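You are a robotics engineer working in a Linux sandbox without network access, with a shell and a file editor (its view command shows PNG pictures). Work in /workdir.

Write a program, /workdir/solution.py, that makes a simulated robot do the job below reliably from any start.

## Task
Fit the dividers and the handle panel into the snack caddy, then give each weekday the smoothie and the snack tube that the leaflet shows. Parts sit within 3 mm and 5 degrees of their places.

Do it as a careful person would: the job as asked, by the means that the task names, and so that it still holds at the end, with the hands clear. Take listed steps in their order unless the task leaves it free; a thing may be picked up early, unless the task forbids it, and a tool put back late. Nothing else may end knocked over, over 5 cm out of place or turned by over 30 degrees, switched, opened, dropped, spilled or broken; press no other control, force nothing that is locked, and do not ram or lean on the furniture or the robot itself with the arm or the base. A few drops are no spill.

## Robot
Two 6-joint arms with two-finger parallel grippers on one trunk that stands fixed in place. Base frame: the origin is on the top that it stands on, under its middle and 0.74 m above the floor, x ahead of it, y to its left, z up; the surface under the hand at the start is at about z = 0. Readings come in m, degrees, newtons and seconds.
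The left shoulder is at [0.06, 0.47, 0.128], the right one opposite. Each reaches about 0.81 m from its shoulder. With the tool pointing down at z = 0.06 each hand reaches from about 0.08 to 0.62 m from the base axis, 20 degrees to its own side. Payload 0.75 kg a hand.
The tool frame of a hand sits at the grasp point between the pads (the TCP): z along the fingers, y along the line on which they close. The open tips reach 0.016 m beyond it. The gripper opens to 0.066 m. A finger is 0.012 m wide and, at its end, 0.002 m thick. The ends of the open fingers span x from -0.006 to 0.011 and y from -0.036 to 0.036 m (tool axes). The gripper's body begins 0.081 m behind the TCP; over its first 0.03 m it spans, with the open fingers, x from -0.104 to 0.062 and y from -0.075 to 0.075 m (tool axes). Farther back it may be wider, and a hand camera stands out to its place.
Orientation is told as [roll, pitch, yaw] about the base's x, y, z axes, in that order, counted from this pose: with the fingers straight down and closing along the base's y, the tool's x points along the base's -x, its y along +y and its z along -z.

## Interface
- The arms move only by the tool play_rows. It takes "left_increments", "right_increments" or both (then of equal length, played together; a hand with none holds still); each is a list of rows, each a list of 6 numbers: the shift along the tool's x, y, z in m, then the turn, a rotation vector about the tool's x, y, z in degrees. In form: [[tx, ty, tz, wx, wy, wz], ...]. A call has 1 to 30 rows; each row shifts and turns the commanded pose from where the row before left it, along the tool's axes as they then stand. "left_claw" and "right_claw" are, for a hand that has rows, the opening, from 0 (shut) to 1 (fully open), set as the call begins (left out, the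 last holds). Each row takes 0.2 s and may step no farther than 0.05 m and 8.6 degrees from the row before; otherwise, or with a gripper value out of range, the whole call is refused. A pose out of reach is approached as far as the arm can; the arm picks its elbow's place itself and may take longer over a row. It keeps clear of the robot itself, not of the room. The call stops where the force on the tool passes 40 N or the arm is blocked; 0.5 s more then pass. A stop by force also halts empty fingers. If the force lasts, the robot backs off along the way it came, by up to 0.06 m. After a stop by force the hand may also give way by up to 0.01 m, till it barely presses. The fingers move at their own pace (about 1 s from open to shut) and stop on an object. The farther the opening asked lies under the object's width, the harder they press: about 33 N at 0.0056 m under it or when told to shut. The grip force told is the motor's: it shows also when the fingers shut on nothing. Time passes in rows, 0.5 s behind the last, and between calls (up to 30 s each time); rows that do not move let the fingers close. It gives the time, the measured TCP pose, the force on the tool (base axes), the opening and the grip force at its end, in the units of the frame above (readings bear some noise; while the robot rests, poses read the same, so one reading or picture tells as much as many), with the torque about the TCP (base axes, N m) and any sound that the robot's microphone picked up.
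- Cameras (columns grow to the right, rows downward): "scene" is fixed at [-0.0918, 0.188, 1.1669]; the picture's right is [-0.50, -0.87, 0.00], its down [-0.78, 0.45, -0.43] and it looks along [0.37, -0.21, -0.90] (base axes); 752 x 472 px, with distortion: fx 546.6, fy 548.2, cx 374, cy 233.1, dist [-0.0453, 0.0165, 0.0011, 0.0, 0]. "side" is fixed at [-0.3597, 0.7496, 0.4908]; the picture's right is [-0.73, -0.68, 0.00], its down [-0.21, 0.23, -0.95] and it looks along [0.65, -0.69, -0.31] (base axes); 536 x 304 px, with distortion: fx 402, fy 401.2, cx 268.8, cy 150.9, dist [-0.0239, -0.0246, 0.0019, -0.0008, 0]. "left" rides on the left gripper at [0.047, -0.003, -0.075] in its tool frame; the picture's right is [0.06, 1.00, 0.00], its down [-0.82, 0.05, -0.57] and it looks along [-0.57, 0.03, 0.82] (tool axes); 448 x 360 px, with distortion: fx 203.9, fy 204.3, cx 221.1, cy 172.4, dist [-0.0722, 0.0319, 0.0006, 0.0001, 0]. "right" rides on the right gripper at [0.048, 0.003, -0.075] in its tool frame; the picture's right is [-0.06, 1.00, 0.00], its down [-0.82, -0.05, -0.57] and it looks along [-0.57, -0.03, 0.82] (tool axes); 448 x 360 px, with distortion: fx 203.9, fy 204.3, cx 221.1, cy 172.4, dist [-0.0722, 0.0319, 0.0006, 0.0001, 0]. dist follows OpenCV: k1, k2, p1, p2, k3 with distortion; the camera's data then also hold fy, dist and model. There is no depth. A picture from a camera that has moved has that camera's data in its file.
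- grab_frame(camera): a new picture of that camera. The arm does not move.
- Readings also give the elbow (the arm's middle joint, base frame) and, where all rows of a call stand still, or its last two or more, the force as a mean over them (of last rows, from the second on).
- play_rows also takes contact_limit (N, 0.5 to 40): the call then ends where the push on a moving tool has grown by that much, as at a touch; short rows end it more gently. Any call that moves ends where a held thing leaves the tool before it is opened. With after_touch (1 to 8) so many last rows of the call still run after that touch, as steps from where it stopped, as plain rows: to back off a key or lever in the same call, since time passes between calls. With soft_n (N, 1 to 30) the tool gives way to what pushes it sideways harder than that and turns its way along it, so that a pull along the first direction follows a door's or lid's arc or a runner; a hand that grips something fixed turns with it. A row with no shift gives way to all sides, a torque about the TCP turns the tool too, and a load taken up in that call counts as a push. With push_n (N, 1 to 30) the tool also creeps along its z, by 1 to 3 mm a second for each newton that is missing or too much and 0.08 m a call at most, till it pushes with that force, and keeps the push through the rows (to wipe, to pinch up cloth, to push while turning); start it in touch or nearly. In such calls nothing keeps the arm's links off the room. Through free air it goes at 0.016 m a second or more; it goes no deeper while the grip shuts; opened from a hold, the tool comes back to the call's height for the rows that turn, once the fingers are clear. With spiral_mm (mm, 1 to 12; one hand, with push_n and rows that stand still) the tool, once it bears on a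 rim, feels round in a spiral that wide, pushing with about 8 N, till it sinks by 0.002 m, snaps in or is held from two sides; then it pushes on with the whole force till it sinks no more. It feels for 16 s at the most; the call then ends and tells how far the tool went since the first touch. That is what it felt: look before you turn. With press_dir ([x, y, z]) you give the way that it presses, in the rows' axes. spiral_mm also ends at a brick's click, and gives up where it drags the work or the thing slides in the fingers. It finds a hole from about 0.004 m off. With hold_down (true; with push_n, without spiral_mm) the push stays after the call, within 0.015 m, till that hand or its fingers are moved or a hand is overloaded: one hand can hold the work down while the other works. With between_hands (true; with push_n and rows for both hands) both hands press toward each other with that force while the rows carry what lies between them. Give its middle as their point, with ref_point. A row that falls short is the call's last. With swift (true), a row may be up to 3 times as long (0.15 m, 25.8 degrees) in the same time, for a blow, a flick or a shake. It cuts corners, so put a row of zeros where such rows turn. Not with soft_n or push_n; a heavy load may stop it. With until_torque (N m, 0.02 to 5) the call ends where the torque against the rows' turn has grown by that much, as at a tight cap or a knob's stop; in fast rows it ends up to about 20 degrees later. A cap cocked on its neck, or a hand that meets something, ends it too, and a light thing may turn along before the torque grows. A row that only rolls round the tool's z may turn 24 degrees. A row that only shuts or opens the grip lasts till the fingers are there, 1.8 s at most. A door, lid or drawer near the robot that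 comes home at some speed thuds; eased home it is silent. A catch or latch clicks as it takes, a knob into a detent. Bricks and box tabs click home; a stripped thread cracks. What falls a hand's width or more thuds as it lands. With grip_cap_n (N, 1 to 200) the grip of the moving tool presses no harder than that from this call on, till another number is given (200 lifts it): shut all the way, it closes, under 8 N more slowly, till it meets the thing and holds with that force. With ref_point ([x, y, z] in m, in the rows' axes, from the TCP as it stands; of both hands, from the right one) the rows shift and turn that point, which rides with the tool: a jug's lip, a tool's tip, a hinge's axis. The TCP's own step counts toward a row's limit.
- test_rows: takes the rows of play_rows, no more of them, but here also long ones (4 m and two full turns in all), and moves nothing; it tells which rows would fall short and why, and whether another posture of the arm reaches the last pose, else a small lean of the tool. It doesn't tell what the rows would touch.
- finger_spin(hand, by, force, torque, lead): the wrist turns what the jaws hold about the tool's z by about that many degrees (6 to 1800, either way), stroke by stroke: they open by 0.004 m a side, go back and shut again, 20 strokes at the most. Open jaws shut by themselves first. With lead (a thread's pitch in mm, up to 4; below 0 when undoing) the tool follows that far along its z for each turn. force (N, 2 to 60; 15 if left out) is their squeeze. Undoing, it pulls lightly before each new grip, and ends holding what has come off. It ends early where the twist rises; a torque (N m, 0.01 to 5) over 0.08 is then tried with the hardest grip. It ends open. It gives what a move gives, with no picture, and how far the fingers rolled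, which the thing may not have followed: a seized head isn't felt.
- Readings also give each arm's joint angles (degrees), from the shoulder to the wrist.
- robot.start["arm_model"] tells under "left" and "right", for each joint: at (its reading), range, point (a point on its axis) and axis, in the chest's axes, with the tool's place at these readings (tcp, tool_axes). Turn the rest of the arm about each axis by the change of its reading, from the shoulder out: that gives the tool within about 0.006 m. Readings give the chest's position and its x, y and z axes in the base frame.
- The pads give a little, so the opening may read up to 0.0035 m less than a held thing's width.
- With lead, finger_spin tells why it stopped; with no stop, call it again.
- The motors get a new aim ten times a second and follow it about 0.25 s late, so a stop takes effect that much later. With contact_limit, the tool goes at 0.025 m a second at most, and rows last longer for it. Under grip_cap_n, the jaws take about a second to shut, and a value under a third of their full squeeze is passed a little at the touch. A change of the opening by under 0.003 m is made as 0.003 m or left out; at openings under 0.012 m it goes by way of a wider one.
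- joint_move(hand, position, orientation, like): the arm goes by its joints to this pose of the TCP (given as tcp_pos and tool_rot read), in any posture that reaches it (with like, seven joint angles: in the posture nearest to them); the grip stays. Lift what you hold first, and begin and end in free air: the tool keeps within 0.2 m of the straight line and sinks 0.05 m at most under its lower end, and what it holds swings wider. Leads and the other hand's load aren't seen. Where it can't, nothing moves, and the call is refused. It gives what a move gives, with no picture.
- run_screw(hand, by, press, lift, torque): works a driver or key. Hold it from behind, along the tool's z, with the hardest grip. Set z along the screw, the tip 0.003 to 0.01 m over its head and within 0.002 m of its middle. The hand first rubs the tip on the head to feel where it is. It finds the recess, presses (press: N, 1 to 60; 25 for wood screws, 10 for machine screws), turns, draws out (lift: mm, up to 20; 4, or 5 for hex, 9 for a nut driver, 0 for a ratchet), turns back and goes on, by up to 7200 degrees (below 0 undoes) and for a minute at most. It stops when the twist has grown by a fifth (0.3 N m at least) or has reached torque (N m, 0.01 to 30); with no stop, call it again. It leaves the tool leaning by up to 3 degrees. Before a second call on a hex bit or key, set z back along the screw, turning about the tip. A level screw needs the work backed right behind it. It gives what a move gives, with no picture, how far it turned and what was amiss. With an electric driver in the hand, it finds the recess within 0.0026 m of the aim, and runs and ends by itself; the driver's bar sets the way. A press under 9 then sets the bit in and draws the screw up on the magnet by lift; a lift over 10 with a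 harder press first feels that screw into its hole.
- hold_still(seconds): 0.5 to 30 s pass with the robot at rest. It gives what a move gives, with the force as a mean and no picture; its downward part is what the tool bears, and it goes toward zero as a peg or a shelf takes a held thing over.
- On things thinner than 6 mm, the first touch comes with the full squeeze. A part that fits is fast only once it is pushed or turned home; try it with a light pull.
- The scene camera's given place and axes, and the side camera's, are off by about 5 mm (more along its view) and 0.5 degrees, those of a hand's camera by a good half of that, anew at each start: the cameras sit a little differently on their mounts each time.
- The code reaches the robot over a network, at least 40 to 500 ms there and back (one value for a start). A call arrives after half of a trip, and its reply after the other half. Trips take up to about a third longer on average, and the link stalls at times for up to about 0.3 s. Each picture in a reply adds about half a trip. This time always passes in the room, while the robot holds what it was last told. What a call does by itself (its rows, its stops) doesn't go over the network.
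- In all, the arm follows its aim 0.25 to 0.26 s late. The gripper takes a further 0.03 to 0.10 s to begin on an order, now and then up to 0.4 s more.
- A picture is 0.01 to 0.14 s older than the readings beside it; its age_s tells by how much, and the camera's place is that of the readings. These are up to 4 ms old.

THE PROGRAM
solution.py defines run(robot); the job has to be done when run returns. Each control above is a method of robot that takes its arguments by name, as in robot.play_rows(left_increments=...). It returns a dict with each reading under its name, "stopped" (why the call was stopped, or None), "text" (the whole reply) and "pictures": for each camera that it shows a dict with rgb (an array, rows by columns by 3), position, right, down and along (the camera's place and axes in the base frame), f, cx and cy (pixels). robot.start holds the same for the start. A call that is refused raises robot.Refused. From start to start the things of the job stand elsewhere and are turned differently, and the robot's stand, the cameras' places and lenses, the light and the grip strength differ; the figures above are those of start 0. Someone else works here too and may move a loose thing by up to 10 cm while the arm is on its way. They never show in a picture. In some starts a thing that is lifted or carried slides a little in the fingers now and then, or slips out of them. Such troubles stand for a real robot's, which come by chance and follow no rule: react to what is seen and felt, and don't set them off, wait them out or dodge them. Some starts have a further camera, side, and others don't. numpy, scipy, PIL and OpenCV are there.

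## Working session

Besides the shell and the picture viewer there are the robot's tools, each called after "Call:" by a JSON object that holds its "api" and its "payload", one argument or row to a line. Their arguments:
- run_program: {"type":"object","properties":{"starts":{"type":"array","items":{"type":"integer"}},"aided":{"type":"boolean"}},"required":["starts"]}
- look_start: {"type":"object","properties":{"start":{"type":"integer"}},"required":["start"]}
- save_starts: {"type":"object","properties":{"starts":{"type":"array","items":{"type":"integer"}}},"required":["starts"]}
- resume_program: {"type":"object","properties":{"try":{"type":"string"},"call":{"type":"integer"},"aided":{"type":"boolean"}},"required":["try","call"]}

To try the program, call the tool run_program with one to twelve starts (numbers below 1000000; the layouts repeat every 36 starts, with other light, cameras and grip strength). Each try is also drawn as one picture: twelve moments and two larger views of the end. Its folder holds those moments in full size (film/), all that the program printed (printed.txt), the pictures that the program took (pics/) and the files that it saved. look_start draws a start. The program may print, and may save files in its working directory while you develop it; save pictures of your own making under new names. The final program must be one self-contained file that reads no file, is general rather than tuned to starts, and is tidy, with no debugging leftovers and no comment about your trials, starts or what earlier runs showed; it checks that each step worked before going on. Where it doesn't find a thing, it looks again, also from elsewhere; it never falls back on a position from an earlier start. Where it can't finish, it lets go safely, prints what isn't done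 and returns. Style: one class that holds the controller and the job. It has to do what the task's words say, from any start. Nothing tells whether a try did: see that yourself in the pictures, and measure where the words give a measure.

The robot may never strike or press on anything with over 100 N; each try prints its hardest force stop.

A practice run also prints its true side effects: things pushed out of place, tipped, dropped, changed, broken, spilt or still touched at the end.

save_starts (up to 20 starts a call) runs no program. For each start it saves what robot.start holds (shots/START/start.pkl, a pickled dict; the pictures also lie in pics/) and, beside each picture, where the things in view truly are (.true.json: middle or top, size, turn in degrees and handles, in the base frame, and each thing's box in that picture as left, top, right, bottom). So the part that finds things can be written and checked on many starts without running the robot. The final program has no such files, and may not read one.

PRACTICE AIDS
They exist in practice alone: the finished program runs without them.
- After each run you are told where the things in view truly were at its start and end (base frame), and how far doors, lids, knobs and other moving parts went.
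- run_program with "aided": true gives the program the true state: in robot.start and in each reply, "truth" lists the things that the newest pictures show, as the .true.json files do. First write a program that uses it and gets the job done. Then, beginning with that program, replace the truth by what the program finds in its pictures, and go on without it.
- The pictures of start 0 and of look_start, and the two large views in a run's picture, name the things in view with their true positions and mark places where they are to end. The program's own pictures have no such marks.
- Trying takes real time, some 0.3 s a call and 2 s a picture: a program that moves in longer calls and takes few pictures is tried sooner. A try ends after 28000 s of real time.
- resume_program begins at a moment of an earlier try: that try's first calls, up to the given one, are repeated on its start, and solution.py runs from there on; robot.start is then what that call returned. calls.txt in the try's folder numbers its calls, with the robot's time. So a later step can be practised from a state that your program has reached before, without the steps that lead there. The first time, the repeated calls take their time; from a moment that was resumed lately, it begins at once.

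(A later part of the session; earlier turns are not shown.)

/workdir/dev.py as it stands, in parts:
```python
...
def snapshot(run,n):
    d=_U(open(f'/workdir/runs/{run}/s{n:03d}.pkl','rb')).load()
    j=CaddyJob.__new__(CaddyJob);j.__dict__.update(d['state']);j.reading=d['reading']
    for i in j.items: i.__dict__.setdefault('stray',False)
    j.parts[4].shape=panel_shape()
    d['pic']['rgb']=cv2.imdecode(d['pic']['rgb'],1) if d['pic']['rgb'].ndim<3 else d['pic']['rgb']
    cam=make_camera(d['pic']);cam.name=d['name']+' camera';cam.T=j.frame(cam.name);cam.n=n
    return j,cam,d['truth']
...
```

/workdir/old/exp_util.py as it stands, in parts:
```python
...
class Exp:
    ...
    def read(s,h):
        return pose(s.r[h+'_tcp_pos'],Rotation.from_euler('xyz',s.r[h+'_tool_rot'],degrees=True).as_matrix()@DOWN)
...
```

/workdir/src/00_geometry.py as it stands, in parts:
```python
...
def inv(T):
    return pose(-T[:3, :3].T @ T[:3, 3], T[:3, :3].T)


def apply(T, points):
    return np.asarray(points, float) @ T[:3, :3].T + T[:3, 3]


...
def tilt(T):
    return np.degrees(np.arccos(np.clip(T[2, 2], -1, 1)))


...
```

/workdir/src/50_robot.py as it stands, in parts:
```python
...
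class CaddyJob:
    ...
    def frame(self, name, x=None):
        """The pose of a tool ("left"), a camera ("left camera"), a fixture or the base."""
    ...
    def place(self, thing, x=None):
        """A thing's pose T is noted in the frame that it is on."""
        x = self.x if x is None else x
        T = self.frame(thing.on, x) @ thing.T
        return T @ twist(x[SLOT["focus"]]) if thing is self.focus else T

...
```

```bash
cd /workdir && cat lg.sh b.sh; cat exp/dbg.py; cat t61.py; cat t62.py; cat t63.py
```

```text
#!/bin/bash
# lg.sh run from to [all]
awk -v a=$2 -v b=$3 '$1>=a && $1<=b' /workdir/runs/$1/log.txt | if [ -z "$4" ]; then grep -v -E '^ *[0-9]+     (obs [0-9]+ [a-z ]+ e[0-9]+  |go|grip)'; else cat; fi | sed -E 's/ +/ /g; s/\[ /[/g; s/ \]/]/g' | cut -c1-150
#!/bin/bash
cd /workdir; cat exp/dbg.py exp/${1:-e3}.py > exp/_e.py; ./mk.sh exp/_e.py


import pickle, time, traceback, re
np.set_printoptions(precision=2,suppress=True,linewidth=200)
def _overlay(cam,sight,x,s=1.5):
    im=np.clip((cam.rgb[...,::-1]/255.)**0.75*255,0,255).astype(np.uint8)
    im=cv2.resize(im,None,fx=s,fy=s,interpolation=cv2.INTER_CUBIC)
    sample_edges(sight,x);o,st=colour_steps(cam,sight.pixels,sight.normals,sight.polarity,3)
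    for p,m in zip(sight.pixels,(st*np.exp(-0.5*(o/0.9)**2)).max(1)):
        cv2.circle(im,tuple((((p+0.5)*s-0.5)*8).astype(int)),6,(0,255,0) if m>0.4 else (0,0,255),-1,cv2.LINE_AA,3)
    return im
def _mm(v): return (np.asarray(v)*1e3).round(1)
class Dbg(CaddyJob):
    n=0;truth=None;calls=0
    def log(self,*a): print('%5.0f'%self.reading['time_s'],*a,flush=True,file=open('log.txt','a'))
    def state(self): return dict(state={k:v for k,v in self.__dict__.items() if k not in('robot','reading','truth','troubles')},reading={k:v for k,v in self.reading.items() if k not in('pictures',)})
    def snap(self,name):
        r=self.robot.grab_frame(camera=name);self.truth=r.get('truth')
        class R:
            def grab_frame(s,camera): return r
        robot,self.robot=self.robot,R()
        c=super().snap(name);self.robot=robot
        self.n+=1;c.n=self.n
        pic=dict(r['pictures'][name]);pic['rgb']=cv2.imencode('.png',pic['rgb'])[1]
        pickle.dump(dict(pic=pic,name=name,truth=self.truth,**self.state()),open('s%03d.pkl'%self.n,'wb'))
        return c
    def observe(self,camera,shape,where,cover=None,needed=GOOD_SCORE):
        before=inv(self.frame(camera.name))@where(self.x)
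        global search
        real,got=search,[]
        def spy(*a,**k): got.append(real(*a,**k));return got[-1]
        search=spy
        try: fit=super().observe(camera,shape,where,cover,needed)
        finally: search=real
        after=inv(self.frame(camera.name))@where(self.x)
        d=untwist(inv(before)@after)
        self.log('    obs',camera.n,camera.name[:5],'e%d'%len(shape.edges),'%s %.2f/%d'%('' if fit else 'FAILED',got[0].score,got[0].support),_mm(d[:3]),d[3:].round(1))
        return fit
    def follow(self,hand,way,*a,**k):
        T=forward(self.arms[hand].chain,way[-1]);e=self.joints(hand)-self.arms[hand].q
        try: super().follow(hand,way,*a,**k)
        finally:
            N=forward(self.arms[hand].chain,self.arms[hand].q+e)
            self.log('    go',hand,len(way),(T[:3,3]*1e3).round(0),'miss',_mm(N[:3,3]-T[:3,3]),untwist(inv(T)@N)[3:].round(1),'F',self.reading[hand+'_wrist_force'],'ADRIFT' if self.arms[hand].adrift else '','o%.1f'%(self.opening(hand)*1e3))
    def grip(self,hand,*a,**k):
        w=super().grip(hand,*a,**k);self.log('    grip',hand,np.round(a,4),'->',w,self.reading[hand+'_grip_force']);return w
    def find(self,name,camera):
        r=super().find(name,camera);self.log('  find',name,camera.n,r,_mm(self.x[SLOT[name]][:2]),self.x[SLOT[name]][2].round(1));return r
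    def survey(self,camera):
        old=[(i.on,i.T) for i in self.items];r=super().survey(camera)
        self.log('  survey',camera.n,camera.name[:5],*['%s%s:%s'%(i.name[:3],'/%.0f/'%tilt(i.T) if tilt(i.T)%90>0.1 else '_' if tilt(i.T)>45 else '!' if i.on=='caddy' else '','%.0f'%(apart(i.T,T)*1e3) if on else 'new%s'%(i.T[:2,3]*1e3).round(0)) for i,(on,T) in zip(self.items,old) if any(i is o for o in r)],'unknown',[i.name[:3] for i in self.items if not i.on]);return r
    def heights(self,part,seat):
        h=super().heights(part,seat);d=untwist(inv(self.frame('caddy')@seat)@self.place(part))
        self.log('  heights',_mm(h),'off',_mm(d[:2]),d[3:].round(1));return h
    def put_back(self,hand): self.log('PUTBACK');print('%.0f put back'%self.reading['time_s']);return super().put_back(hand)
    def watch(self,hands,*a):
        r=super().watch(hands,*a);t=self.focus
        if hasattr(t,'cell'):
            P=inv(self.cell_pose(t))@self.place(t);self.log('  foot',_mm(P[:3,3]),'tilt %.1f'%tilt(P))
        return r
    def off_middle(self,item):
        r=super().off_middle(item)
        if item.on=='caddy':
            self.log('  rest',self.n,_mm((inv(self.cell_pose(item))@self.place(item))[:2,3]))
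            if r>=0.002: print('%.0f regrip %.1f'%(self.reading['time_s'],r*1e3))
        else: self.log('  foot',_mm((inv(self.cell_pose(item))@self.place(item))[:3,3]))
        return r
    def confirm(self,*a):
        super().confirm(*a);self.log('  confirmed')
    def strip_contrast(self,*a):
        r=super().strip_contrast(*a);self.log('  strip',a[1],r);return r
    def read_plan(self,camera):
        r=super().read_plan(camera);self.log('  plan',r and [k[:3] for k in r]);return r
    def choose_move(self):
        item,m=super().choose_move()
        self.log('MOVE',*((item.name,m[0].hand,m[0].grip.lean,'gaps',_mm([m[0].gap,m[1].gap]),'cell' if m[2].role=='cell' else (_mm(m[2].T[:2,3]),round(tilt(m[2].T)))) if item else ('none',)));return item,m
    def drag(self,hand,grip,goal):
        self.log('DRAG',hand,_mm((goal-self.home)[:2]),(goal-self.home)[2]);super().drag(hand,grip,goal);self.log('  dragged, off',_mm((self.x[SLOT['caddy']]-goal)[:2]),(self.x[SLOT['caddy']]-goal)[2].round(1))
    def pick_plate(self,part,hand,grip): self.log('PICK',part.name,hand,round(180-tilt(grip)));return super().pick_plate(part,hand,grip)
    def seat_plate(self,part,hand,seat): self.log('SEAT',_mm(seat[0,3]));return super().seat_plate(part,hand,seat)
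    def spot_panel(self,part,camera):
        r=super().spot_panel(part,camera);t=[(t['centre'],t['yaw'],t['tilt']) for t in self.truth or () if 'panel' in t['name']]
        self.log('  panel',camera.n,camera.name[:5],r,*((_mm(apply(part.T,(0,0,.0625))).round(),round(bearing(part.T[:,0])),round(tilt(part.T))) if r else ()),t);return r
    def persist(self,step,tries):
        def logged():
            self.log('STEP',step.__name__,'cpu %.0f'%time.process_time());pickle.dump(self.state(),open('at_%s.pkl'%step.__name__,'wb'))
            try: return step()
            except Exception as e:
                self.log('TROUBLE',repr(e)[:200]);print('%.0f'%self.reading['time_s'],end=' ');raise
        return super().persist(logged,tries)
# centring: per item, rounds, last foot estimate, rest estimate, truth at rest, truth at end (all in tool axes: x away from the camera)
exec(open("t59.py").read().split("if __name__")[0])
rows=[]
for r in sorted(sum((glob.glob('runs/%s_*'%a) for a in sys.argv[1].split(',')),[])):
    run=r[5:];L=open(r+'/log.txt').read()
    if 'STEP fill' not in L: continue
    last=max(int(f[-7:-4]) for f in glob.glob(r+'/s???.pkl'));end=snapshot(run,last)[2];feet=[]
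    for l in L[L.index('STEP fill'):].split('\n'):
        nums=lambda: np.array(re.search(r'\[(.*)\]',l).group(1).split(),float)
        if ' foot ' in l and nums()[2]<14: feet.append(nums())
        if ' rest ' in l:
            n=int(l.split()[2]);j,cam,tr=snapshot(run,n);it=j.focus
            tool=inv(j.frame('caddy'))@j.frame(cam.name.split()[0]);R=rot('z',90-bearing(tool[:,1]))[:2,:2]
            rows.append(dict(run=run,n=n,name=it.name,lean=it.hold.grip.lean,k=len(feet),foot=R@feet[-1][:2],z=feet[-1][2],rest=R@nums(),true=R@off(tr,it),end=R@off(end,it)));feet=[]
np.set_printoptions(precision=1,suppress=True)
for x in rows:
    if len(sys.argv)>2 or max(np.linalg.norm(x[k]) for k in('rest','true','end'))>2: print(x['run'][4:],x['n'],x['name'][:3],x['lean'],'k',x['k'],'foot',x['foot'],x['z'],'rest',x['rest'],'true',x['true'],'end',x['end'])
np.set_printoptions(precision=2)
for kind in('smoothie','tube'):
    g=lambda k:np.array([x[k] for x in rows if kind in x['name']]);ok=np.linalg.norm(g('rest'),axis=1)<2
    f=lambda v:'%s±%s'%(np.nanmean(v,0),np.nanstd(v,0))
    print(kind,len(ok),'regrips',(~ok).sum(),'rounds',np.bincount(g('k')),'rest-true',f(g('rest')-g('true')),'foot-true',f(g('foot')-g('true')),'end-true',f((g('end')-g('true'))[ok]),'end',f(g('end')[ok]))
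# truth of the focus item per picture
exec(open("t59.py").read().split("if __name__")[0])
np.set_printoptions(precision=1,suppress=True)
run=sys.argv[1];ims=[]
for n in range(int(sys.argv[2]),int(sys.argv[3])+1):
    j,cam,tr=snapshot(run,n);it=j.focus;C=caddy_true(tr)
    t=min([t for t in tr if t['name']==it.name],key=lambda t:np.linalg.norm(apply(inv(C),t['centre'])[:2]-it.cell))
    P=inv(j.frame('caddy'))@j.place(it);c=apply(P,(0,0,it.size.height/2))
    print(n,it.on,'true',(apply(inv(C),t['centre'])-(*it.cell,0))*1e3,t['tilt'],'prior',(c-(*it.cell,0))*1e3,'%.1f'%tilt(P))
    ims.append(cv2.resize(cam.rgb[60:300,100:340,::-1],None,fx=1.5,fy=1.5))
while len(ims)%4: ims.append(ims[0]*0)
cv2.imwrite('v/a.png',np.vstack([np.hstack(ims[i:i+4]) for i in range(0,len(ims),4)]))
exec(open("dev.py").read())
np.set_printoptions(precision=2,suppress=True,linewidth=200)
run=sys.argv[1]
for n in eval(sys.argv[2]):
    s=pickle.load(open('runs/%s/s%03d.pkl'%(run,n),'rb')) if 0 else None
    j,cam,tr=snapshot(run,n);a=j.arms['right']
    print(n,'%.0f'%j.reading['time_s'],a.q.round(),a.lead[:,0],a.lead[:,1],give(a.chain,a.q)[1])
```

```bash
cd /workdir && python3 t61.py 033 | tail -40; cat runs/033_start904589/printed.txt | tail -30; grep -n "apricot" runs/033_start904589/log.txt | head -40
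```

```text
start142688 86 blu 10 k 3 foot [ 0.8 -0.2] 2.2 rest [ 0.6 -0.7] true [ 1.9 -2.1] end [ 1.9 -2.1]
start142688 106 str 0 k 9 foot [-0.2 -0.8] 2.1 rest [ 0.2 -0.5] true [ 1.8 -1.1] end [ 1.8 -1.1]
start142688 143 cas -10 k 5 foot [-0.9 -0.4] 0.2 rest [-0.9 -0.4] true [-1.8 -1.1] end [-1.8 -1.1]
start162086 91 blu -10 k 14 foot [ 2.2 -1.6] 2.4 rest [-2.2 -1. ] true [-2.8 -1.6] end [-0.1 -0.2]
start304507 101 str 0 k 5 foot [-0.4 -0.6] -0.1 rest [-0.8 -0.1] true [-1.6 -1.5] end [-1.6 -1.5]
start304507 186 blu -10 k 3 foot [-0.4 -0.8] 1.9 rest [-0.8  0.3] true [-2.3 -0.7] end [-2.3 -0.7]
start588045 94 blu 0 k 9 foot [-0.7  0.1] 2.5 rest [1.1 1.7] true [0.9 1.3] end [ 0.2 -0.8]
start78030 83 blu 10 k 6 foot [ 0.  -0.6] 1.0 rest [-0.2 -0.9] true [ 1.  -2.1] end [ 1.  -2.1]
start78030 112 man 0 k 8 foot [-0.1  1. ] 1.2 rest [-0.7  2.2] true [-0.7  1.4] end [ 0.1 -2.5]
start78030 114 man 0 k 5 foot [ 0. -1.] 1.8 rest [-0.6 -1.2] true [ 0.1 -2.5] end [ 0.1 -2.5]
start949984 87 blu 20 k 6 foot [-0.4  0.4] 1.5 rest [-2.2  0.9] true [-1.7 -0.1] end [-1.3 -1. ]
smoothie 64 regrips 4 rounds [ 0  0  0 11  7 15  9  5  7  5  2  0  2  0  1] rest-true [-0.09  0.24]±[0.7  0.68] foot-true [0.25 0.08]±[1.02 0.72] end-true [0.   0.02]±[0.03 0.05] end [-0.24 -0.24]±[0.94 0.87]
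tube 56 regrips 0 rounds [ 0  0  0  6  8 13  7  7  6  2  0  2  3  2] rest-true [0.15 0.04]±[0.87 0.61] foot-true [ 0.24 -0.08]±[0.7  0.62] end-true [0.   0.01]±[0.03 0.05] end [-0.18  0.07]±[0.78 0.78]
BAD 15 apr 6.1/0 worst 1.8
686:  695 MOVE apricot tube right -20 gaps [22. 10.] (array([130., -90.]), 0)
703:  738 MOVE apricot tube left 10 gaps [20.9  2.9] cell
```

```bash
cd /workdir && ./lg.sh 033_start904589 735 830 all
```

```text
 736 grip right [0.05 14.] -> 0.0542 0.0
 738 go right 5 [129. -86. 136.] miss [0.2 0.9 -2.3] [0.1 -0.2 -0.5] F [0.3, 1.3, -4.0] o54.2
 738 MOVE apricot tube left 10 gaps [20.9 2.9] cell
 745 go right 24 [300. -470. 300.] miss [-0.7 0. -0.1] [0.4 -0.1 -0.] F [2.9, 1.1, 4.2] o54.2
 752 go left 28 [130. -91. 146.] miss [0.6 0.8 12.2] [0.1 -1.2 0.1] F [0.9, -4.3, 2.5] o54.0
 752 survey 166 left apr:3 unknown []
 752 obs 166 left e54 0.81/53 [-0. -0.6 0.1] [-0.4 0. 0.]
 755 go left 3 [132. -93. 116.] miss [0.2 0.6 -6.5] [-0.2 0.4 -0.] F [0.1, -0.2, 2.0] o54.0
 755 obs 167 left e54 0.77/59 [0.1 -1.8 -1.] [-0.4 0.1 0.]
 757 go left 4 [132. -93. 85.] miss [0.8 1.4 -1.2] [-0.2 0.3 -0.1] F [-0.1, -1.1, 1.9] o54.0
 760 grip left [0 14] -> 0.0355 12.5
 761 go left 4 [134. -91. 111.] miss [0.2 -0.9 -4.8] [0.1 0.5 -0.1] F [-0.2, -1.4, -3.6] o35.5
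 766 go left 19 [219. 30. 225.] miss [3.6 -0.6 -5.7] [0.3 0.5 -0.4] F [3.1, -8.6, 1.6] o35.5
 766 obs 168 left e324 0.57/255 [-0.4 1.6 -0.2] [0.5 -0.1 0.]
 766 obs 168 left e324 0.58/257 [-0. 0.2 0.1] [0.2 -0. 0.]
 766 find caddy 168 True [213.5 0.4] 167.7
 766 obs 168 left e54 0.86/74 [0.7 -1. 1.6] [-0.6 -0.6 -0.]
 766 foot [-1.2 -5.9 132.5] tilt 1.0
 772 go left 5 [220. 32. 148.] miss [0.3 0.8 -0.] [-0.1 -0.3 -0.3] F [-0.3, -0.9, 1.7] o35.5
 772 obs 169 left e324 0.66/278 [-0.9 1.8 -0.1] [-0.1 0.2 -0.]
 772 obs 169 left e54 0.84/72 [-0.3 -0.2 0.6] [-0.1 0. -0.]
 772 foot [-0.6 -6.8 60.6] tilt 0.8
 774 go left 1 [218. 24. 143.] miss [0.5 0.1 2.] [0.2 0.2 0.3] F [-2.0, 6.1, -2.0] o35.5
 774 obs 170 left e324 0.61/280 [-0.2 0.1 -0.1] [-0.2 0.1 -0.1]
 774 obs 170 left e54 0.85/72 [0.1 -0.1 -0.1] [-0.1 -0. -0.]
 774 foot [-0. -0.5 57.7] tilt 0.4
 776 go left 1 [218. 23. 142.] miss [0.8 -0. -0.3] [0.2 0.1 -0.3] F [1.4, -1.0, 2.3] o35.5
 778 go left 5 [218. 23. 122.] miss [0.2 1. -3.] [0. 0.3 0.4] F [0.5, -0.8, 1.4] o35.5
 778 obs 171 left e324 0.66/351 [0. -0.2 -0.4] [-0.1 0.2 0.]
 778 obs 171 left e54 0.83/69 [0.1 -0.1 0.2] [-0. -0.2 -0.]
 778 foot [-0. -1.3 32.5] tilt 0.2
 781 go left 4 [217. 22. 95.] miss [-0.3 1.2 -1.2] [-0.1 0.3 -0.1] F [-0.1, -0.3, 2.0] o35.5
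 781 foot [0.3 -1.6 6.7]
 782 go left 1 [217. 22. 89.] miss [-1.2 0.2 -0.8] [0.2 -0. 0.4] F [-0.6, -0.4, 1.0] o35.5
 782 foot [1.4 0. 0.7]
 783 go left 1 [217. 22. 89.] miss [-0.3 -0.2 0.] [-0.1 -0. 0.1] F [-1.4, 2.8, -2.8] o35.5
 783 foot [0.1 0.2 1.5]
 783 obs 172 left e324 0.65/373 [-0.2 -0.7 -0.2] [-0.1 0.2 -0.]
 783 foot [0.3 0.9 1.7]
 785 grip left [0.04 14.] -> 0.0416 0.1
 785 obs 173 left e324 0.64/377 [-0.2 -0.2 0.1] [-0. 0.2 0.]
 785 obs 173 left e54 FAILED 0.51/42 [0. 0. 0.] [0. 0. 0.]
 788 go left 5 [217. 23. 139.] miss [0.2 -1.2 2.6] [-0. -0.1 0.1] F [0.1, -0.7, -2.6] o41.6
 788 obs 174 left e324 0.58/336 [0.5 0.7 -0.3] [0.1 -0.2 -0.2]
 788 obs 174 left e54 0.86/56 [1.4 -4.5 3.8] [0.2 -0.8 0.]
 788 confirmed
 794 go left 21 [300. 470. 300.] miss [3.9 0.4 0.3] [-0.4 -0.4 0.1] F [3.1, -1.1, 2.7] o41.6
 794 END cpu 112 BAD 15 apr 6.1/0 worst 1.8
```

```bash
cd /workdir && python3 t62.py 033_start904589 171 174; grep -n "def confirm" -A22 src/60_parts.py; grep -n "def watch" -A22 src/60_parts.py
```

```text
171 left true [-0.3  0.3 80. ] 1 prior [ 0.1 -1.3 80.5] 0.3
172 left true [ 0.2  2.5 49. ] 1 prior [ 0.2  0.2 50. ] 0.1
173 caddy true [ 3.6  2.1 48. ] 3 prior [-0.  -0.  46.5] 0.0
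174 caddy true [ 5.5  2.5 47. ] 0 prior [ 0.  -0.  46.5] 0.0
254:    def confirm(self, thing, hands, spread, tolerance):
255-        """Makes sure that a thing that has been let go sits where it belongs in the caddy."""
256-        T = thing.T
257-        for cameras in chained([[self.snap(hand) for hand in hands]], zip(islice(self.caddy_views(hands[0], 62), 3))):
258-            try:
259-                self.check("caddy", *cameras)
260-            except RuntimeError:
261-                self.seek("caddy")
262-                continue
263-            self.attend(thing, spread)
264-            seen = any([self.look_at_focus(camera, 0.5) for camera in cameras])
265-            height = self.place(thing)[2, 3] - T[2, 3]
266-            self.attend(thing, np.zeros(6), T=T)
267-            if seen and height < tolerance:
268-                return
269-        self.lose(thing)
270-        raise RuntimeError(f"the {thing.name} does not sit in its place")
205:    def watch(self, hands, turn=3.0):
206-        """Looks at the caddy and at the held thing, which may have turned by about so much; True if that is seen."""
207-        self.loosen((0.002, 0.0001, 0.002, 0.1, turn, 0.1))
208-        cameras = [self.snap(hand) for hand in hands]
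209-        self.check("caddy", *cameras)
210-        return any([self.look_at_focus(camera) for camera in cameras])
211-
212-    def heights(self, part, seat):
213-        """How high the two lower corners of a plate are over its seat."""
214-        corners = [(side * part.size.length, 0, 0) for side in (-1, 1)]
215-        return apply(inv(self.frame("caddy") @ seat) @ self.place(part), corners)[:, 2]
216-
217-    def lower_plate(self, part, seat, start, end, rounds, sway):
218-        """Lowers the held plate over its seat while it circles and twists a little, so that it does not bind."""
219-        poses = []
220-        for share in np.linspace(0, 1, 8 * rounds + 1)[1:]:
221-            angle, size = 2 * np.pi * rounds * share, sway * min(1, 4 * (1 - share))
222-            yaw = np.degrees(size * np.sin(1.5 * angle) / part.size.length)
223-            wobble = flat_pose(size * np.cos(angle), size * np.sin(angle), yaw)
224-            poses.append(self.over(part.on, self.frame("caddy") @ seat @ wobble, start + share * (end - start)))
225-        self.trace(part.on, poses)
226-
227-    def seat_plate(self, part, hand, seat):
```

View /workdir/v/a.png

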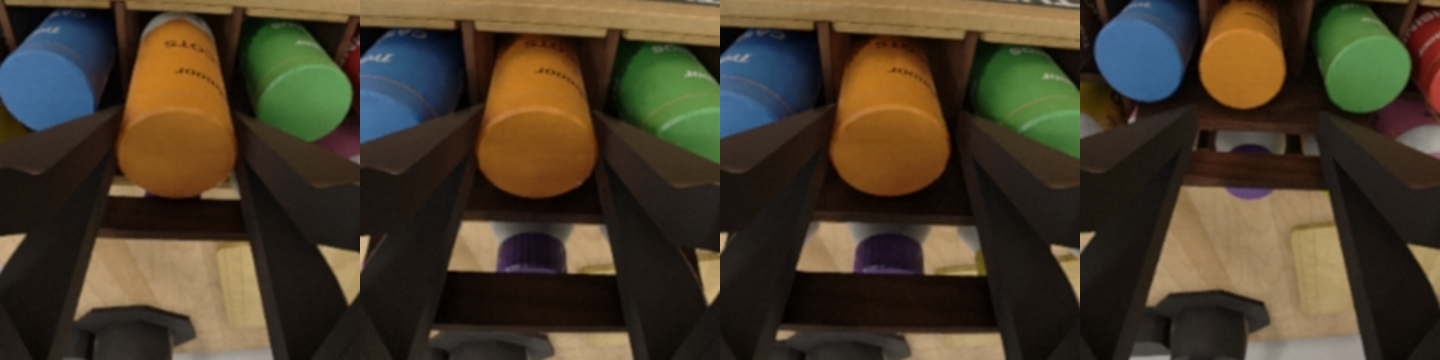

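```bash
cd /workdir && for r in runs/031_* runs/033_*; do awk -v r=$r '/STEP fill/{f=1} f&&/grip (left|right) +\[ *0\.0[0-9]+ +14/{g=NR} f&&g&&NR<=g+2&&/obs.*FAILED/{print r, $0}' $r/log.txt; done | sed -E 's/ +/ /g' | cut -c1-120; echo; ./lg.sh 033_start560688 405 450 all
```

```text
runs/031_start108 943 obs 189 right e54 FAILED 0.82/78 [0. 0. 0.] [0. 0. 0.]
runs/031_start109 491 obs 127 right e54 FAILED 0.78/10 [0. 0. 0.] [0. 0. 0.]
runs/031_start109 533 obs 137 right e54 FAILED 0.96/9 [0. 0. 0.] [0. 0. 0.]
runs/033_start588045 672 obs 159 right e54 FAILED 0.77/65 [0. 0. 0.] [0. 0. 0.]
runs/033_start588045 731 obs 169 right e54 FAILED 0.77/66 [0. 0. 0.] [0. 0. 0.]
runs/033_start78030 500 obs 124 right e54 FAILED 0.97/10 [0. 0. 0.] [0. 0. 0.]
runs/033_start904589 785 obs 173 left e54 FAILED 0.51/42 [0. 0. 0.] [0. 0. 0.]

 406 go right 5 [231. -78. 163.] miss [-0.7 -0.3 1.8] [0.5 0. -0.1] F [-0.8, -0.7, -4.1] o32.1
 406 obs 93 right e324 0.81/591 [-0.6 0.1 -0.2] [0. 0. 0.]
 406 obs 93 right e102 0.83/53 [0.3 0.5 0.7] [0.4 -0.2 0.]
 406 confirmed
 406 MOVE strawberry smoothie right -10 gaps [22. 10.1] cell
 419 go right 24 [354. -478. 162.] miss [1.9 -0.7 -1.] [0. -0.1 0.1] F [1.7, 0.4, 1.9] o44.1
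 419 survey 94 right str:11 cas:2 unknown []
 419 obs 94 right e102 0.85/63 [0.6 -0.2 0.3] [-0.2 -0.4 -0.]
 422 go right 2 [350. -473. 142.] miss [-0.3 1.2 0.5] [0.1 0.1 -0.2] F [5.9, -0.9, 1.4] o44.1
 422 obs 95 right e102 0.79/72 [1.1 -0. 0.2] [-0.1 -0.2 -0.]
 423 go right 1 [350. -473. 136.] miss [0.1 1.1 0.1] [0.1 0.2 -0.1] F [1.2, 1.1, 2.8] o44.1
 425 go right 4 [350. -473. 112.] miss [-0.5 0.6 0.7] [0.1 0.2 -0.1] F [0.8, 0.9, 2.5] o44.1
 427 grip right [0 14] -> 0.0271 13.0
 429 go right 4 [349. -472. 142.] miss [0. -0.4 1.5] [0.2 -0.1 -0.2] F [0.1, 0.2, -4.9] o27.1
 437 go right 31 [257. 10. 245.] miss [-0.7 -1.6 6.9] [1.1 0. 0.] F [0.5, 0.4, 1.4] o27.1
 437 obs 96 right e324 0.82/455 [-0.2 2.1 0.6] [0.3 0.1 0.]
 437 obs 96 right e104 0.83/72 [0.1 0. 0.3] [0. -0.1 0.]
 437 foot [1.6 5.6 143.5] tilt 7.2
 440 go right 6 [260. 19. 169.] miss [-1.7 -5. -4.3] [-0.9 -0.1 0.1] F [3.9, 12.2, 1.8] ADRIFT o27.1
 440 obs 97 right e324 0.81/469 [-0.6 -0. 0.3] [-0. 0.2 -0.1]
 440 obs 97 right e104 0.79/68 [0.1 0. -0.1] [0. -0.1 -0.]
 440 foot [-7.1 6.2 55.8] tilt 0.8
 442 go right 1 [266. 18. 165.] miss [-0.6 -3.6 -2.8] [-0.5 -0.1 0.1] F [-4.1, -11.7, -4.3] ADRIFT o27.1
 442 TROUBLE RuntimeError('the right arm does not get to its goal')
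 444 grip left [0.04] -> 0.0382 0.0
 445 grip right [0 14] -> 0.0271 13.0
 447 go right 7 [259. -2. 273.] miss [-0.3 1.1 5.5] [1.1 -0. -0.1] F [3.8, 10.6, 4.1] ADRIFT o27.1
```

```bash
cd /workdir && ./lg.sh 033_start560688 447 520 | head -50; echo ......; ./lg.sh 033_start560688 940 1010 all | head -60
```

```text
 454 find caddy 98 True [273.1 -38.8] 68.8
 454 STEP fill cpu 57
 454 survey 99 scene str:1 man:1 apr:1 pis_:3 cas:2 rai:1 alm:1 unknown []
 454 MOVE strawberry smoothie right -10 gaps [22. 5.] cell
 467 foot [2.3 8. 137.1] tilt 4.2
 470 foot [-1.7 8.3 57.2] tilt 0.5
 474 foot [-0.5 -0.8 57.2] tilt 0.0
 478 foot [0.1 -1.8 35.] tilt 0.3
 480 foot [0.9 -1.3 11.6]
 482 foot [1.3 -1.7 4.9]
 483 foot [0.4 -1.6 2.6]
 484 foot [0. -0.1 1.4]
 484 foot [0. 0.3 1.6]
 486 rest 105 [0.7 0.4]
 489 confirmed
 489 MOVE strawberry smoothie right 0 gaps [22. 22.] cell
 495 survey 107 right str:1 unknown []
 511 foot [-0.4 6.7 135.7] tilt 0.5
 513 foot [-0.8 5.8 59.1] tilt 0.3
 515 foot [-0.8 0.7 54.7] tilt 0.3
 518 foot [0.8 0.5 36.7] tilt 0.3
......
 947 go right 62 [140. 73. 120.] miss [0.6 -4.2 60.5] [-4.1 2.3 4.8] F [0.7, -8.2, -1.3] ADRIFT o52.5
 948 go right 2 [141. 66. 199.] miss [4.4 -13.2 61.5] [-4.1 2.4 4.6] F [-2.3, 13.0, 2.9] ADRIFT o52.5
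 951 go right 6 [140. 73. 120.] miss [1.7 -5.1 64.9] [-4.1 2.5 5.] F [2.0, -10.3, -3.1] ADRIFT o52.5
 952 go right 2 [142. 66. 203.] miss [0.6 -11.7 63.5] [-4.1 2.2 5.4] F [1.2, -0.6, -3.8] ADRIFT o52.5
 955 go right 6 [140. 73. 120.] miss [-1.8 -5.1 77.2] [-5.1 3. 6.1] F [0.5, -1.6, 1.7] ADRIFT o52.5
 955 TROUBLE RuntimeError('the right arm does not get to its goal')
 956 grip left [0.07] -> 0.0657 0.1
 957 grip right [0.06] -> 0.0605 0.1
 966 go right 31 [300. -470. 300.] miss [8.3 -23.3 -2.9] [-8.2 0.2 1.7] F [4.1, 0.0, 3.2] ADRIFT o60.5
 968 go right 4 [300. -470. 300.] miss [0.2 -1.6 0.7] [-0.1 -0.4 -0.1] F [3.5, -1.3, 2.9] o60.5
 968 obs 176 scene e324 0.65/175 [-0.1 -0.2 0.] [0. -0. 0.]
 968 find caddy 176 True [272.8 -39.5] 68.9
 968 STEP fill cpu 137
 968 obs 177 scene e324 0.64/174 [0. -0. 0.] [0. -0. -0.]
 968 survey 177 scene pis:101 unknown []
 978 go right 23 [215. -32. 217.] miss [-4.2 -0.3 0.1] [0.3 0. -0.5] F [-2.8, -8.4, -3.7] o65.5
 978 obs 178 right e324 0.75/306 [-1.7 -0.6 -0.] [-0.2 0.3 0.2]
 978 survey 178 right unknown []
 983 go right 12 [258. -79. 222.] miss [1.2 -0.5 -1.3] [0. 0. 0.4] F [2.6, 7.8, 3.4] o65.5
 983 obs 179 right e324 0.73/307 [-1.4 -0.4 0.1] [0. 0.1 -0.2]
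 983 survey 179 right unknown []
 983 MOVE pistachio tube right 10 gaps [22. 2.9] cell
 989 go right 11 [150. 64. 145.] miss [-1. -0.7 5.1] [0.2 -0.4 0.2] F [1.8, 7.4, 2.0] o53.6
 989 obs 180 right e324 0.91/125 [-0.6 -1.5 0.1] [-0.2 0.2 0.1]
 989 survey 180 right pis:2 unknown []
 989 obs 180 right e54 0.81/51 [0.2 -0. -0.2] [-0.1 -0.2 -0.]
 993 go right 3 [150. 64. 114.] miss [-1.1 2.1 -0.6] [-0.2 0.1 -0.1] F [-0.7, 1.0, 2.1] o53.6
 993 obs 181 right e54 0.87/72 [-0. -0.3 1.5] [0.3 0. -0.]
 995 go right 1 [150. 64. 109.] miss [-0.6 2. -0.7] [0.2 0.1 -0.2] F [1.6, 8.3, 1.1] o53.6
 996 go right 1 [150. 64. 109.] miss [0.1 0.3 -4.5] [0.1 0.3 -0.] F [0.5, 10.1, 0.5] o53.6
 997 go right 1 [150. 64. 109.] miss [0.1 -0.6 -4.5] [0.1 0.6 -0.] F [-0.6, -0.4, -3.1] o53.6
 999 go right 3 [150. 64. 85.] miss [0. -0.3 -1.1] [-0.1 0.3 0.4] F [0.5, 3.6, 1.3] o53.6
 1000 grip right [0 14] -> 0.0359 12.2
 1002 go right 4 [150. 64. 114.] miss [-0.2 -0.2 -1.8] [0.1 0.1 0.] F [0.0, 0.4, -3.9] o35.9
 1008 go right 23 [284. -97. 228.] miss [-0.2 -1.5 -1.8] [-0.1 0.3 0.1] F [4.4, 7.0, 1.8] o35.9
 1008 obs 182 right e324 0.77/183 [-1.1 -0. -0.7] [0. 0.2 0.]
 1008 obs 182 right e54 0.90/77 [-0.7 -0.4 -1.1] [-0.2 1.2 0.]
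 1008 foot [-1.6 -8.1 133.9] tilt 1.5
```

```bash
cd /workdir && cat runs/033_start142688/printed.txt; ./lg.sh 033_start142688 715 830 all | head -90
```

```text
735 Looking again, as the right arm reports: stopped in row 22 (right hand): the held thing left the tool.
Looking again, as the right arm reports: stopped in row 4 (right hand): the held thing left the tool.
766 Looking again, as the right arm reports: stopped in row 3 (right hand): the force on the tool passed its limit at 40 N (the readings are from after the stop).
793 Looking again, as the right arm does not get to its goal.
OK worst 2.8
 717 go right 3 [387. -273. 66.] miss [0. 1. -0.3] [0. 0.1 -0.1] F [0.5, 0.4, 1.4] o55.9
 717 obs 168 right e104 0.61/95 [0.4 0. 1.5] [-0. -0.5 0.]
 718 go right 1 [387. -273. 60.] miss [0.2 0.9 -0.1] [-0.1 -0.1 -0.2] F [0.6, 1.0, 1.9] o55.9
 720 go right 3 [387. -273. 36.] miss [-0.2 0.5 -0.4] [-0.1 -0. -0.3] F [1.2, 0.5, 2.0] o55.9
 721 grip right [0 14] -> 0.0377 12.2
 723 go right 4 [386. -272. 64.] miss [-1. -0.4 -1.8] [0.1 0. 0.4] F [-0.3, -0.1, -4.4] o37.7
 735 go right 51 [274. -328. 99.] miss [-1.6 -2.7 -2.] [-0.1 0.1 0.2] F [-1.2, 0.1, 3.9] ADRIFT o32.0
 735 TROUBLE RuntimeError('the right arm reports: stopped in row 22 (right hand): the held thing left the tool')
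 736 grip left [0.04] -> 0.0381 0.1
 737 grip right [0 14] -> 0.0316 12.5
 739 go right 17 [241. -350. 270.] miss [31.7 19.3 -118.9] [0.6 21.4 0.7] F [-1.7, -1.3, -1.4] ADRIFT o27.0
 740 grip left [0.05] -> 0.0461 0.0
 741 grip right [0 14] -> 0.027 12.6
 744 go right 14 [243. -349. 270.] miss [-1.5 -1.4 2.9] [-0.3 -0.9 0.5] F [-0.1, -0.9, -5.2] ADRIFT o27.0
 748 go right 9 [300. -470. 300.] miss [-1.1 -2.6 0.2] [0.2 0.1 -0.2] F [3.9, 1.2, 2.6] o27.0
 748 obs 169 scene e324 0.77/274 [-0.5 -0.1 0.1] [-0. -0. -0.]
 748 find caddy 169 True [299.5 -48.3] 169.2
 748 STEP fill cpu 111
 748 survey 170 scene unknown []
 748 MOVE strawberry smoothie right -52 gaps [22. 22.] (array([270., -330.]), 0)
 764 go right 25 [273. -327. 99.] miss [-0.2 2.8 9.] [0.5 -0.3 0.2] F [5.6, 4.5, 19.8] o27.4
 764 obs 171 right e104 FAILED 0.20/29 [0. 0. 0.] [0. 0. 0.]
 766 go right 2 [273. -327. 89.] miss [-0.2 2.6 13.] [0.6 -0.4 0.1] F [0.1, -1.0, 1.1] ADRIFT o27.4
 766 TROUBLE RuntimeError('the right arm reports: stopped in row 3 (right hand): the force on the tool passed its limit at 40 N (the readings are from
 767 grip left [0.05] -> 0.0541 0.1
 768 grip right [0 14] -> 0.0274 14.2
 772 go right 16 [246. -345. 270.] miss [1.9 0.9 -1.5] [-0.1 -0.5 0.4] F [-1.1, -1.3, -4.9] ADRIFT o27.4
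 776 go right 10 [300. -470. 300.] miss [0.2 -0.7 0.6] [-0.1 0.2 0.3] F [3.7, 0.6, 2.7] o27.4
 776 obs 172 scene e324 0.77/273 [-0.2 -0.1 0.] [-0. -0. -0.]
 776 find caddy 172 True [299.4 -48.3] 169.2
 776 STEP fill cpu 122
 776 survey 173 scene unknown []
 776 MOVE strawberry smoothie right -52 gaps [22. 22.] (array([270., -330.]), 0)
 792 go right 23 [274. -329. 99.] miss [-2.2 -0.1 2.6] [0.7 0.1 -0.4] F [2.8, 1.3, 7.7] o27.4
 792 obs 174 right e104 FAILED 0.22/32 [0. 0. 0.] [0. 0. 0.]
 793 go right 1 [274. -329. 89.] miss [-1.1 -0.9 12.1] [-0.4 0.4 -0.2] F [4.7, -0.2, 31.0] ADRIFT o27.4
 793 TROUBLE RuntimeError('the right arm does not get to its goal')
 794 grip left [0.06] -> 0.0621 0.1
 795 grip right [0 14] -> 0.0274 13.6
 799 go right 16 [243. -344. 270.] miss [0.5 -1.7 -2.3] [-0. -0.3 0.4] F [-0.8, -0.7, -4.8] ADRIFT o27.5
 802 go right 8 [300. -470. 300.] miss [-0.3 0.3 0.8] [0.2 0.1 -0.2] F [2.6, 0.6, 1.6] o27.5
 802 obs 175 scene e324 0.77/272 [-0.2 -0.1 0.] [-0. -0. 0.]
 802 find caddy 175 True [299.5 -48.2] 169.2
 802 STEP fill cpu 133
 802 survey 176 scene unknown []
 802 MOVE strawberry smoothie right -52 gaps [22. 22.] (array([270., -330.]), 0)
 818 go right 25 [272. -326. 99.] miss [-1.9 0. 1.8] [-0. -0. -0.1] F [1.6, 1.5, 7.5] o27.4
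 818 obs 177 right e104 FAILED 0.19/27 [0. 0. 0.] [0. 0. 0.]
 819 go right 1 [272. -326. 89.] miss [1. -0.7 -0.8] [-0.3 0.1 0.2] F [0.4, 2.3, 2.7] o27.4
 821 go right 6 [272. -326. 68.] miss [0.8 -1. -1.4] [-0.3 0.2 -0.1] F [1.7, 1.5, 3.7] o27.2
 822 grip right [0.06 14.] -> 0.0563 0.2
 824 go right 6 [273. -327. 116.] miss [-0.2 1.2 -1.2] [-0.3 0. -0.3] F [-1.0, -0.7, -2.8] o56.3
 824 MOVE strawberry smoothie right 10 gaps [22. 9.5] cell
 830 go right 23 [269. -330. 172.] miss [1.5 0.6 0.] [-0. 0.3 -0.2] F [1.0, 1.8, 3.0] o44.4
 830 survey 178 right str_:91 unknown []
 830 MOVE strawberry smoothie right 52 gaps [20. 22.] (array([330., -320.]), 0)
```

```bash
cd /workdir && cat > t68.py <<'E'
exec(open("dev.py").read())
np.set_printoptions(precision=1,suppress=True)
run=sys.argv[1];ims=[]
for n in eval(sys.argv[2]):
    j,cam,tr=snapshot(run,n);it=j.focus;T=j.frame('right')
    c=[t for t in tr if t['name']==it.name]
    t=min(c,key=lambda t:np.linalg.norm(t['centre']-T[:3,3])) if c else None
    P=j.place(it)
    print(n,it.on,'true',t and (apply(inv(T),t['centre'])*1e3,np.array(t['centre'])*1e3,t['tilt']),'noted',apply(inv(T)@P,(0,0,it.size.height/2))*1e3,tilt(P))
    ims.append(cv2.resize(cam.rgb[:,:,::-1],(448,360)))
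while len(ims)%3: ims.append(ims[0]*0)
cv2.imwrite('v/a.png',np.vstack([np.hstack(ims[i:i+3]) for i in range(0,len(ims),3)]))
E
python3 t68.py 033_start142688 "[168,169,171,174,177,178]"; cat src/25_items.py; grep -n "SMOOTHIE\b" src/20_models.py | head
```

```text
168 base true (array([16.8, -0.8, 34.5]), array([ 381., -277.,   28.]), 90) noted [13.7  0.7 35.8] 89.95867504824895
169 right true (array([-14.1,   2.8,  58.5]), array([ 323., -470.,  245.]), 20) noted [-5.2 -0.   9.7] 61.94089676159972
171 right true (array([-21.4,   1.9,  47.2]), array([ 255., -340.,   62.]), 26) noted [-5.2  0.   9.7] 0.5232414872323085
174 right true (array([-16.4,   2. ,  45.1]), array([ 247., -334.,   61.]), 28) noted [-5.2 -0.   9.7] 0.10385335294523157
177 right true (array([-16.7,   1.6,  43.3]), array([ 257., -346.,   61.]), 30) noted [-5.2  0.   9.7] 0.07273427644264631
178 base true (array([  5. ,  30.6, 144.6]), array([ 251., -360.,   29.]), 90) noted [ 18.8   0.7 111.8] 0.0


# ---------------------------------------------------------------- smoothies and tubes
# An item's axes: z from the middle of its foot to its cap. Each band has z and radius at both ends, and is white or
# not. An item is gripped by its top or by its body: the height of the pads' middle, and the width there.

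SMOOTHIE = Record(height=0.1, radius=0.0196, top=(0.096, 0.0276), body=(0.058, 0.0392),
                  rings=((0.003, 0.02), (0.071, 0.02), (0.0873, 0.0138)),
                  bands=((0.003, 0.02, 0.021, 0.02, True), (0.021, 0.02, 0.071, 0.02, False),
                         (0.071, 0.02, 0.0873, 0.0136, True), (0.0873, 0.0138, 0.0998, 0.0139, False)))
TUBE = Record(height=0.082, radius=0.0182, top=(0.0785, 0.0368), body=(0.054, 0.036), rings=((0.0015, 0.0186),),
              bands=((0.0015, 0.0186, 0.012, 0.0186, True), (0.012, 0.0186, 0.072, 0.0186, False),
                     (0.072, 0.0184, 0.0818, 0.0184, False)))
TOP_LEANS, BODY_LEANS = (0, 10, 20, 30), (42, 52, 70, 90, 110, 130, 138)


def new_item(kind, cell):
    size = SMOOTHIE if "smoothie" in kind else TUBE
    return Record(name=kind, size=size, shape=round_shape(size), cell=cell, on=None, T=np.eye(4),
                  missed=[], failed=[], moved=False, stray=False)


def item_grips(size, angle, cramped):
    """Ways to hold an item that is tilted by that angle: the lean against its axis, the spin about it, the width held
    and the unspun tool pose. Where a lying item is cramped, the fingers may be set aside, so as to roll it clear."""
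    grips, lying = [], abs(angle - 90) < 1
    leans = [lean for lean in TOP_LEANS + BODY_LEANS if -55 < lean - angle < (45 if lying else 55)]
    offsets = (0, -0.005, 0.005) if lying and cramped else (0,)
    for lean in sorted({sign * lean for lean in leans for sign in (-1, 1)}):
        height, width = size.top if abs(lean) in TOP_LEANS else size.body
        T = tool_pose((0, 0, np.interp(abs(lean), (70, 130, 138), (height, 0.025, 0.012))), 0, lean) @ inv(PADS)
        spins = 180 * (lean < 0) + np.array([0, -15, 15]) if lying else range(0, 360, 15)
        grips += [Record(lean=lean, spin=flat_pose(0, 0, spin) @ pose((0, offset, 0)), offset=offset, width=width, T=T,
                         key=(lean, spin, offset)) for spin in spins for offset in offsets]
    return grips


def core_points(size):
    return np.outer(np.linspace(0, 1, 5), (0, 0, size.height))


def round_shape(size, eye=None):
    """An item with its outline as seen from the eye; without an eye, with edges all over it."""
    shape = new_shape()
    for bands in (size.bands[:-1], size.bands[-1:]):
        add_solid(shape, np.vstack([ring(band[k + 1], band[k], 12) for band in bands for k in (0, 2)]))
    for z, radius in size.rings + (size.bands[-1][2:4],):
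        corners = ring(1.006 * radius, z, 24)
        for a, b in zip(corners, np.roll(corners, -1, 0)):
            add_edge(shape, a, b, weight=1.0 if z > 0.01 else 0.5)
    for z0, r0, z1, r1, _ in size.bands:
        if eye is None:
            angles = np.arange(0, 360, 22.5)
        else:
            grazing = (r0 + (r1 - r0) / (z1 - z0) * (eye[2] - z0)) / max(np.hypot(eye[0], eye[1]), 1e-6)
            angles = bearing(eye) + np.degrees(np.arccos(grazing)) * np.array([-1, 1]) if abs(grazing) < 0.97 else ()
        for angle in angles:
            add_edge(shape, *(rot("z", angle) @ (r, 0, z) for z, r in ((z0, r0), (z1, r1))))
    return shape
```

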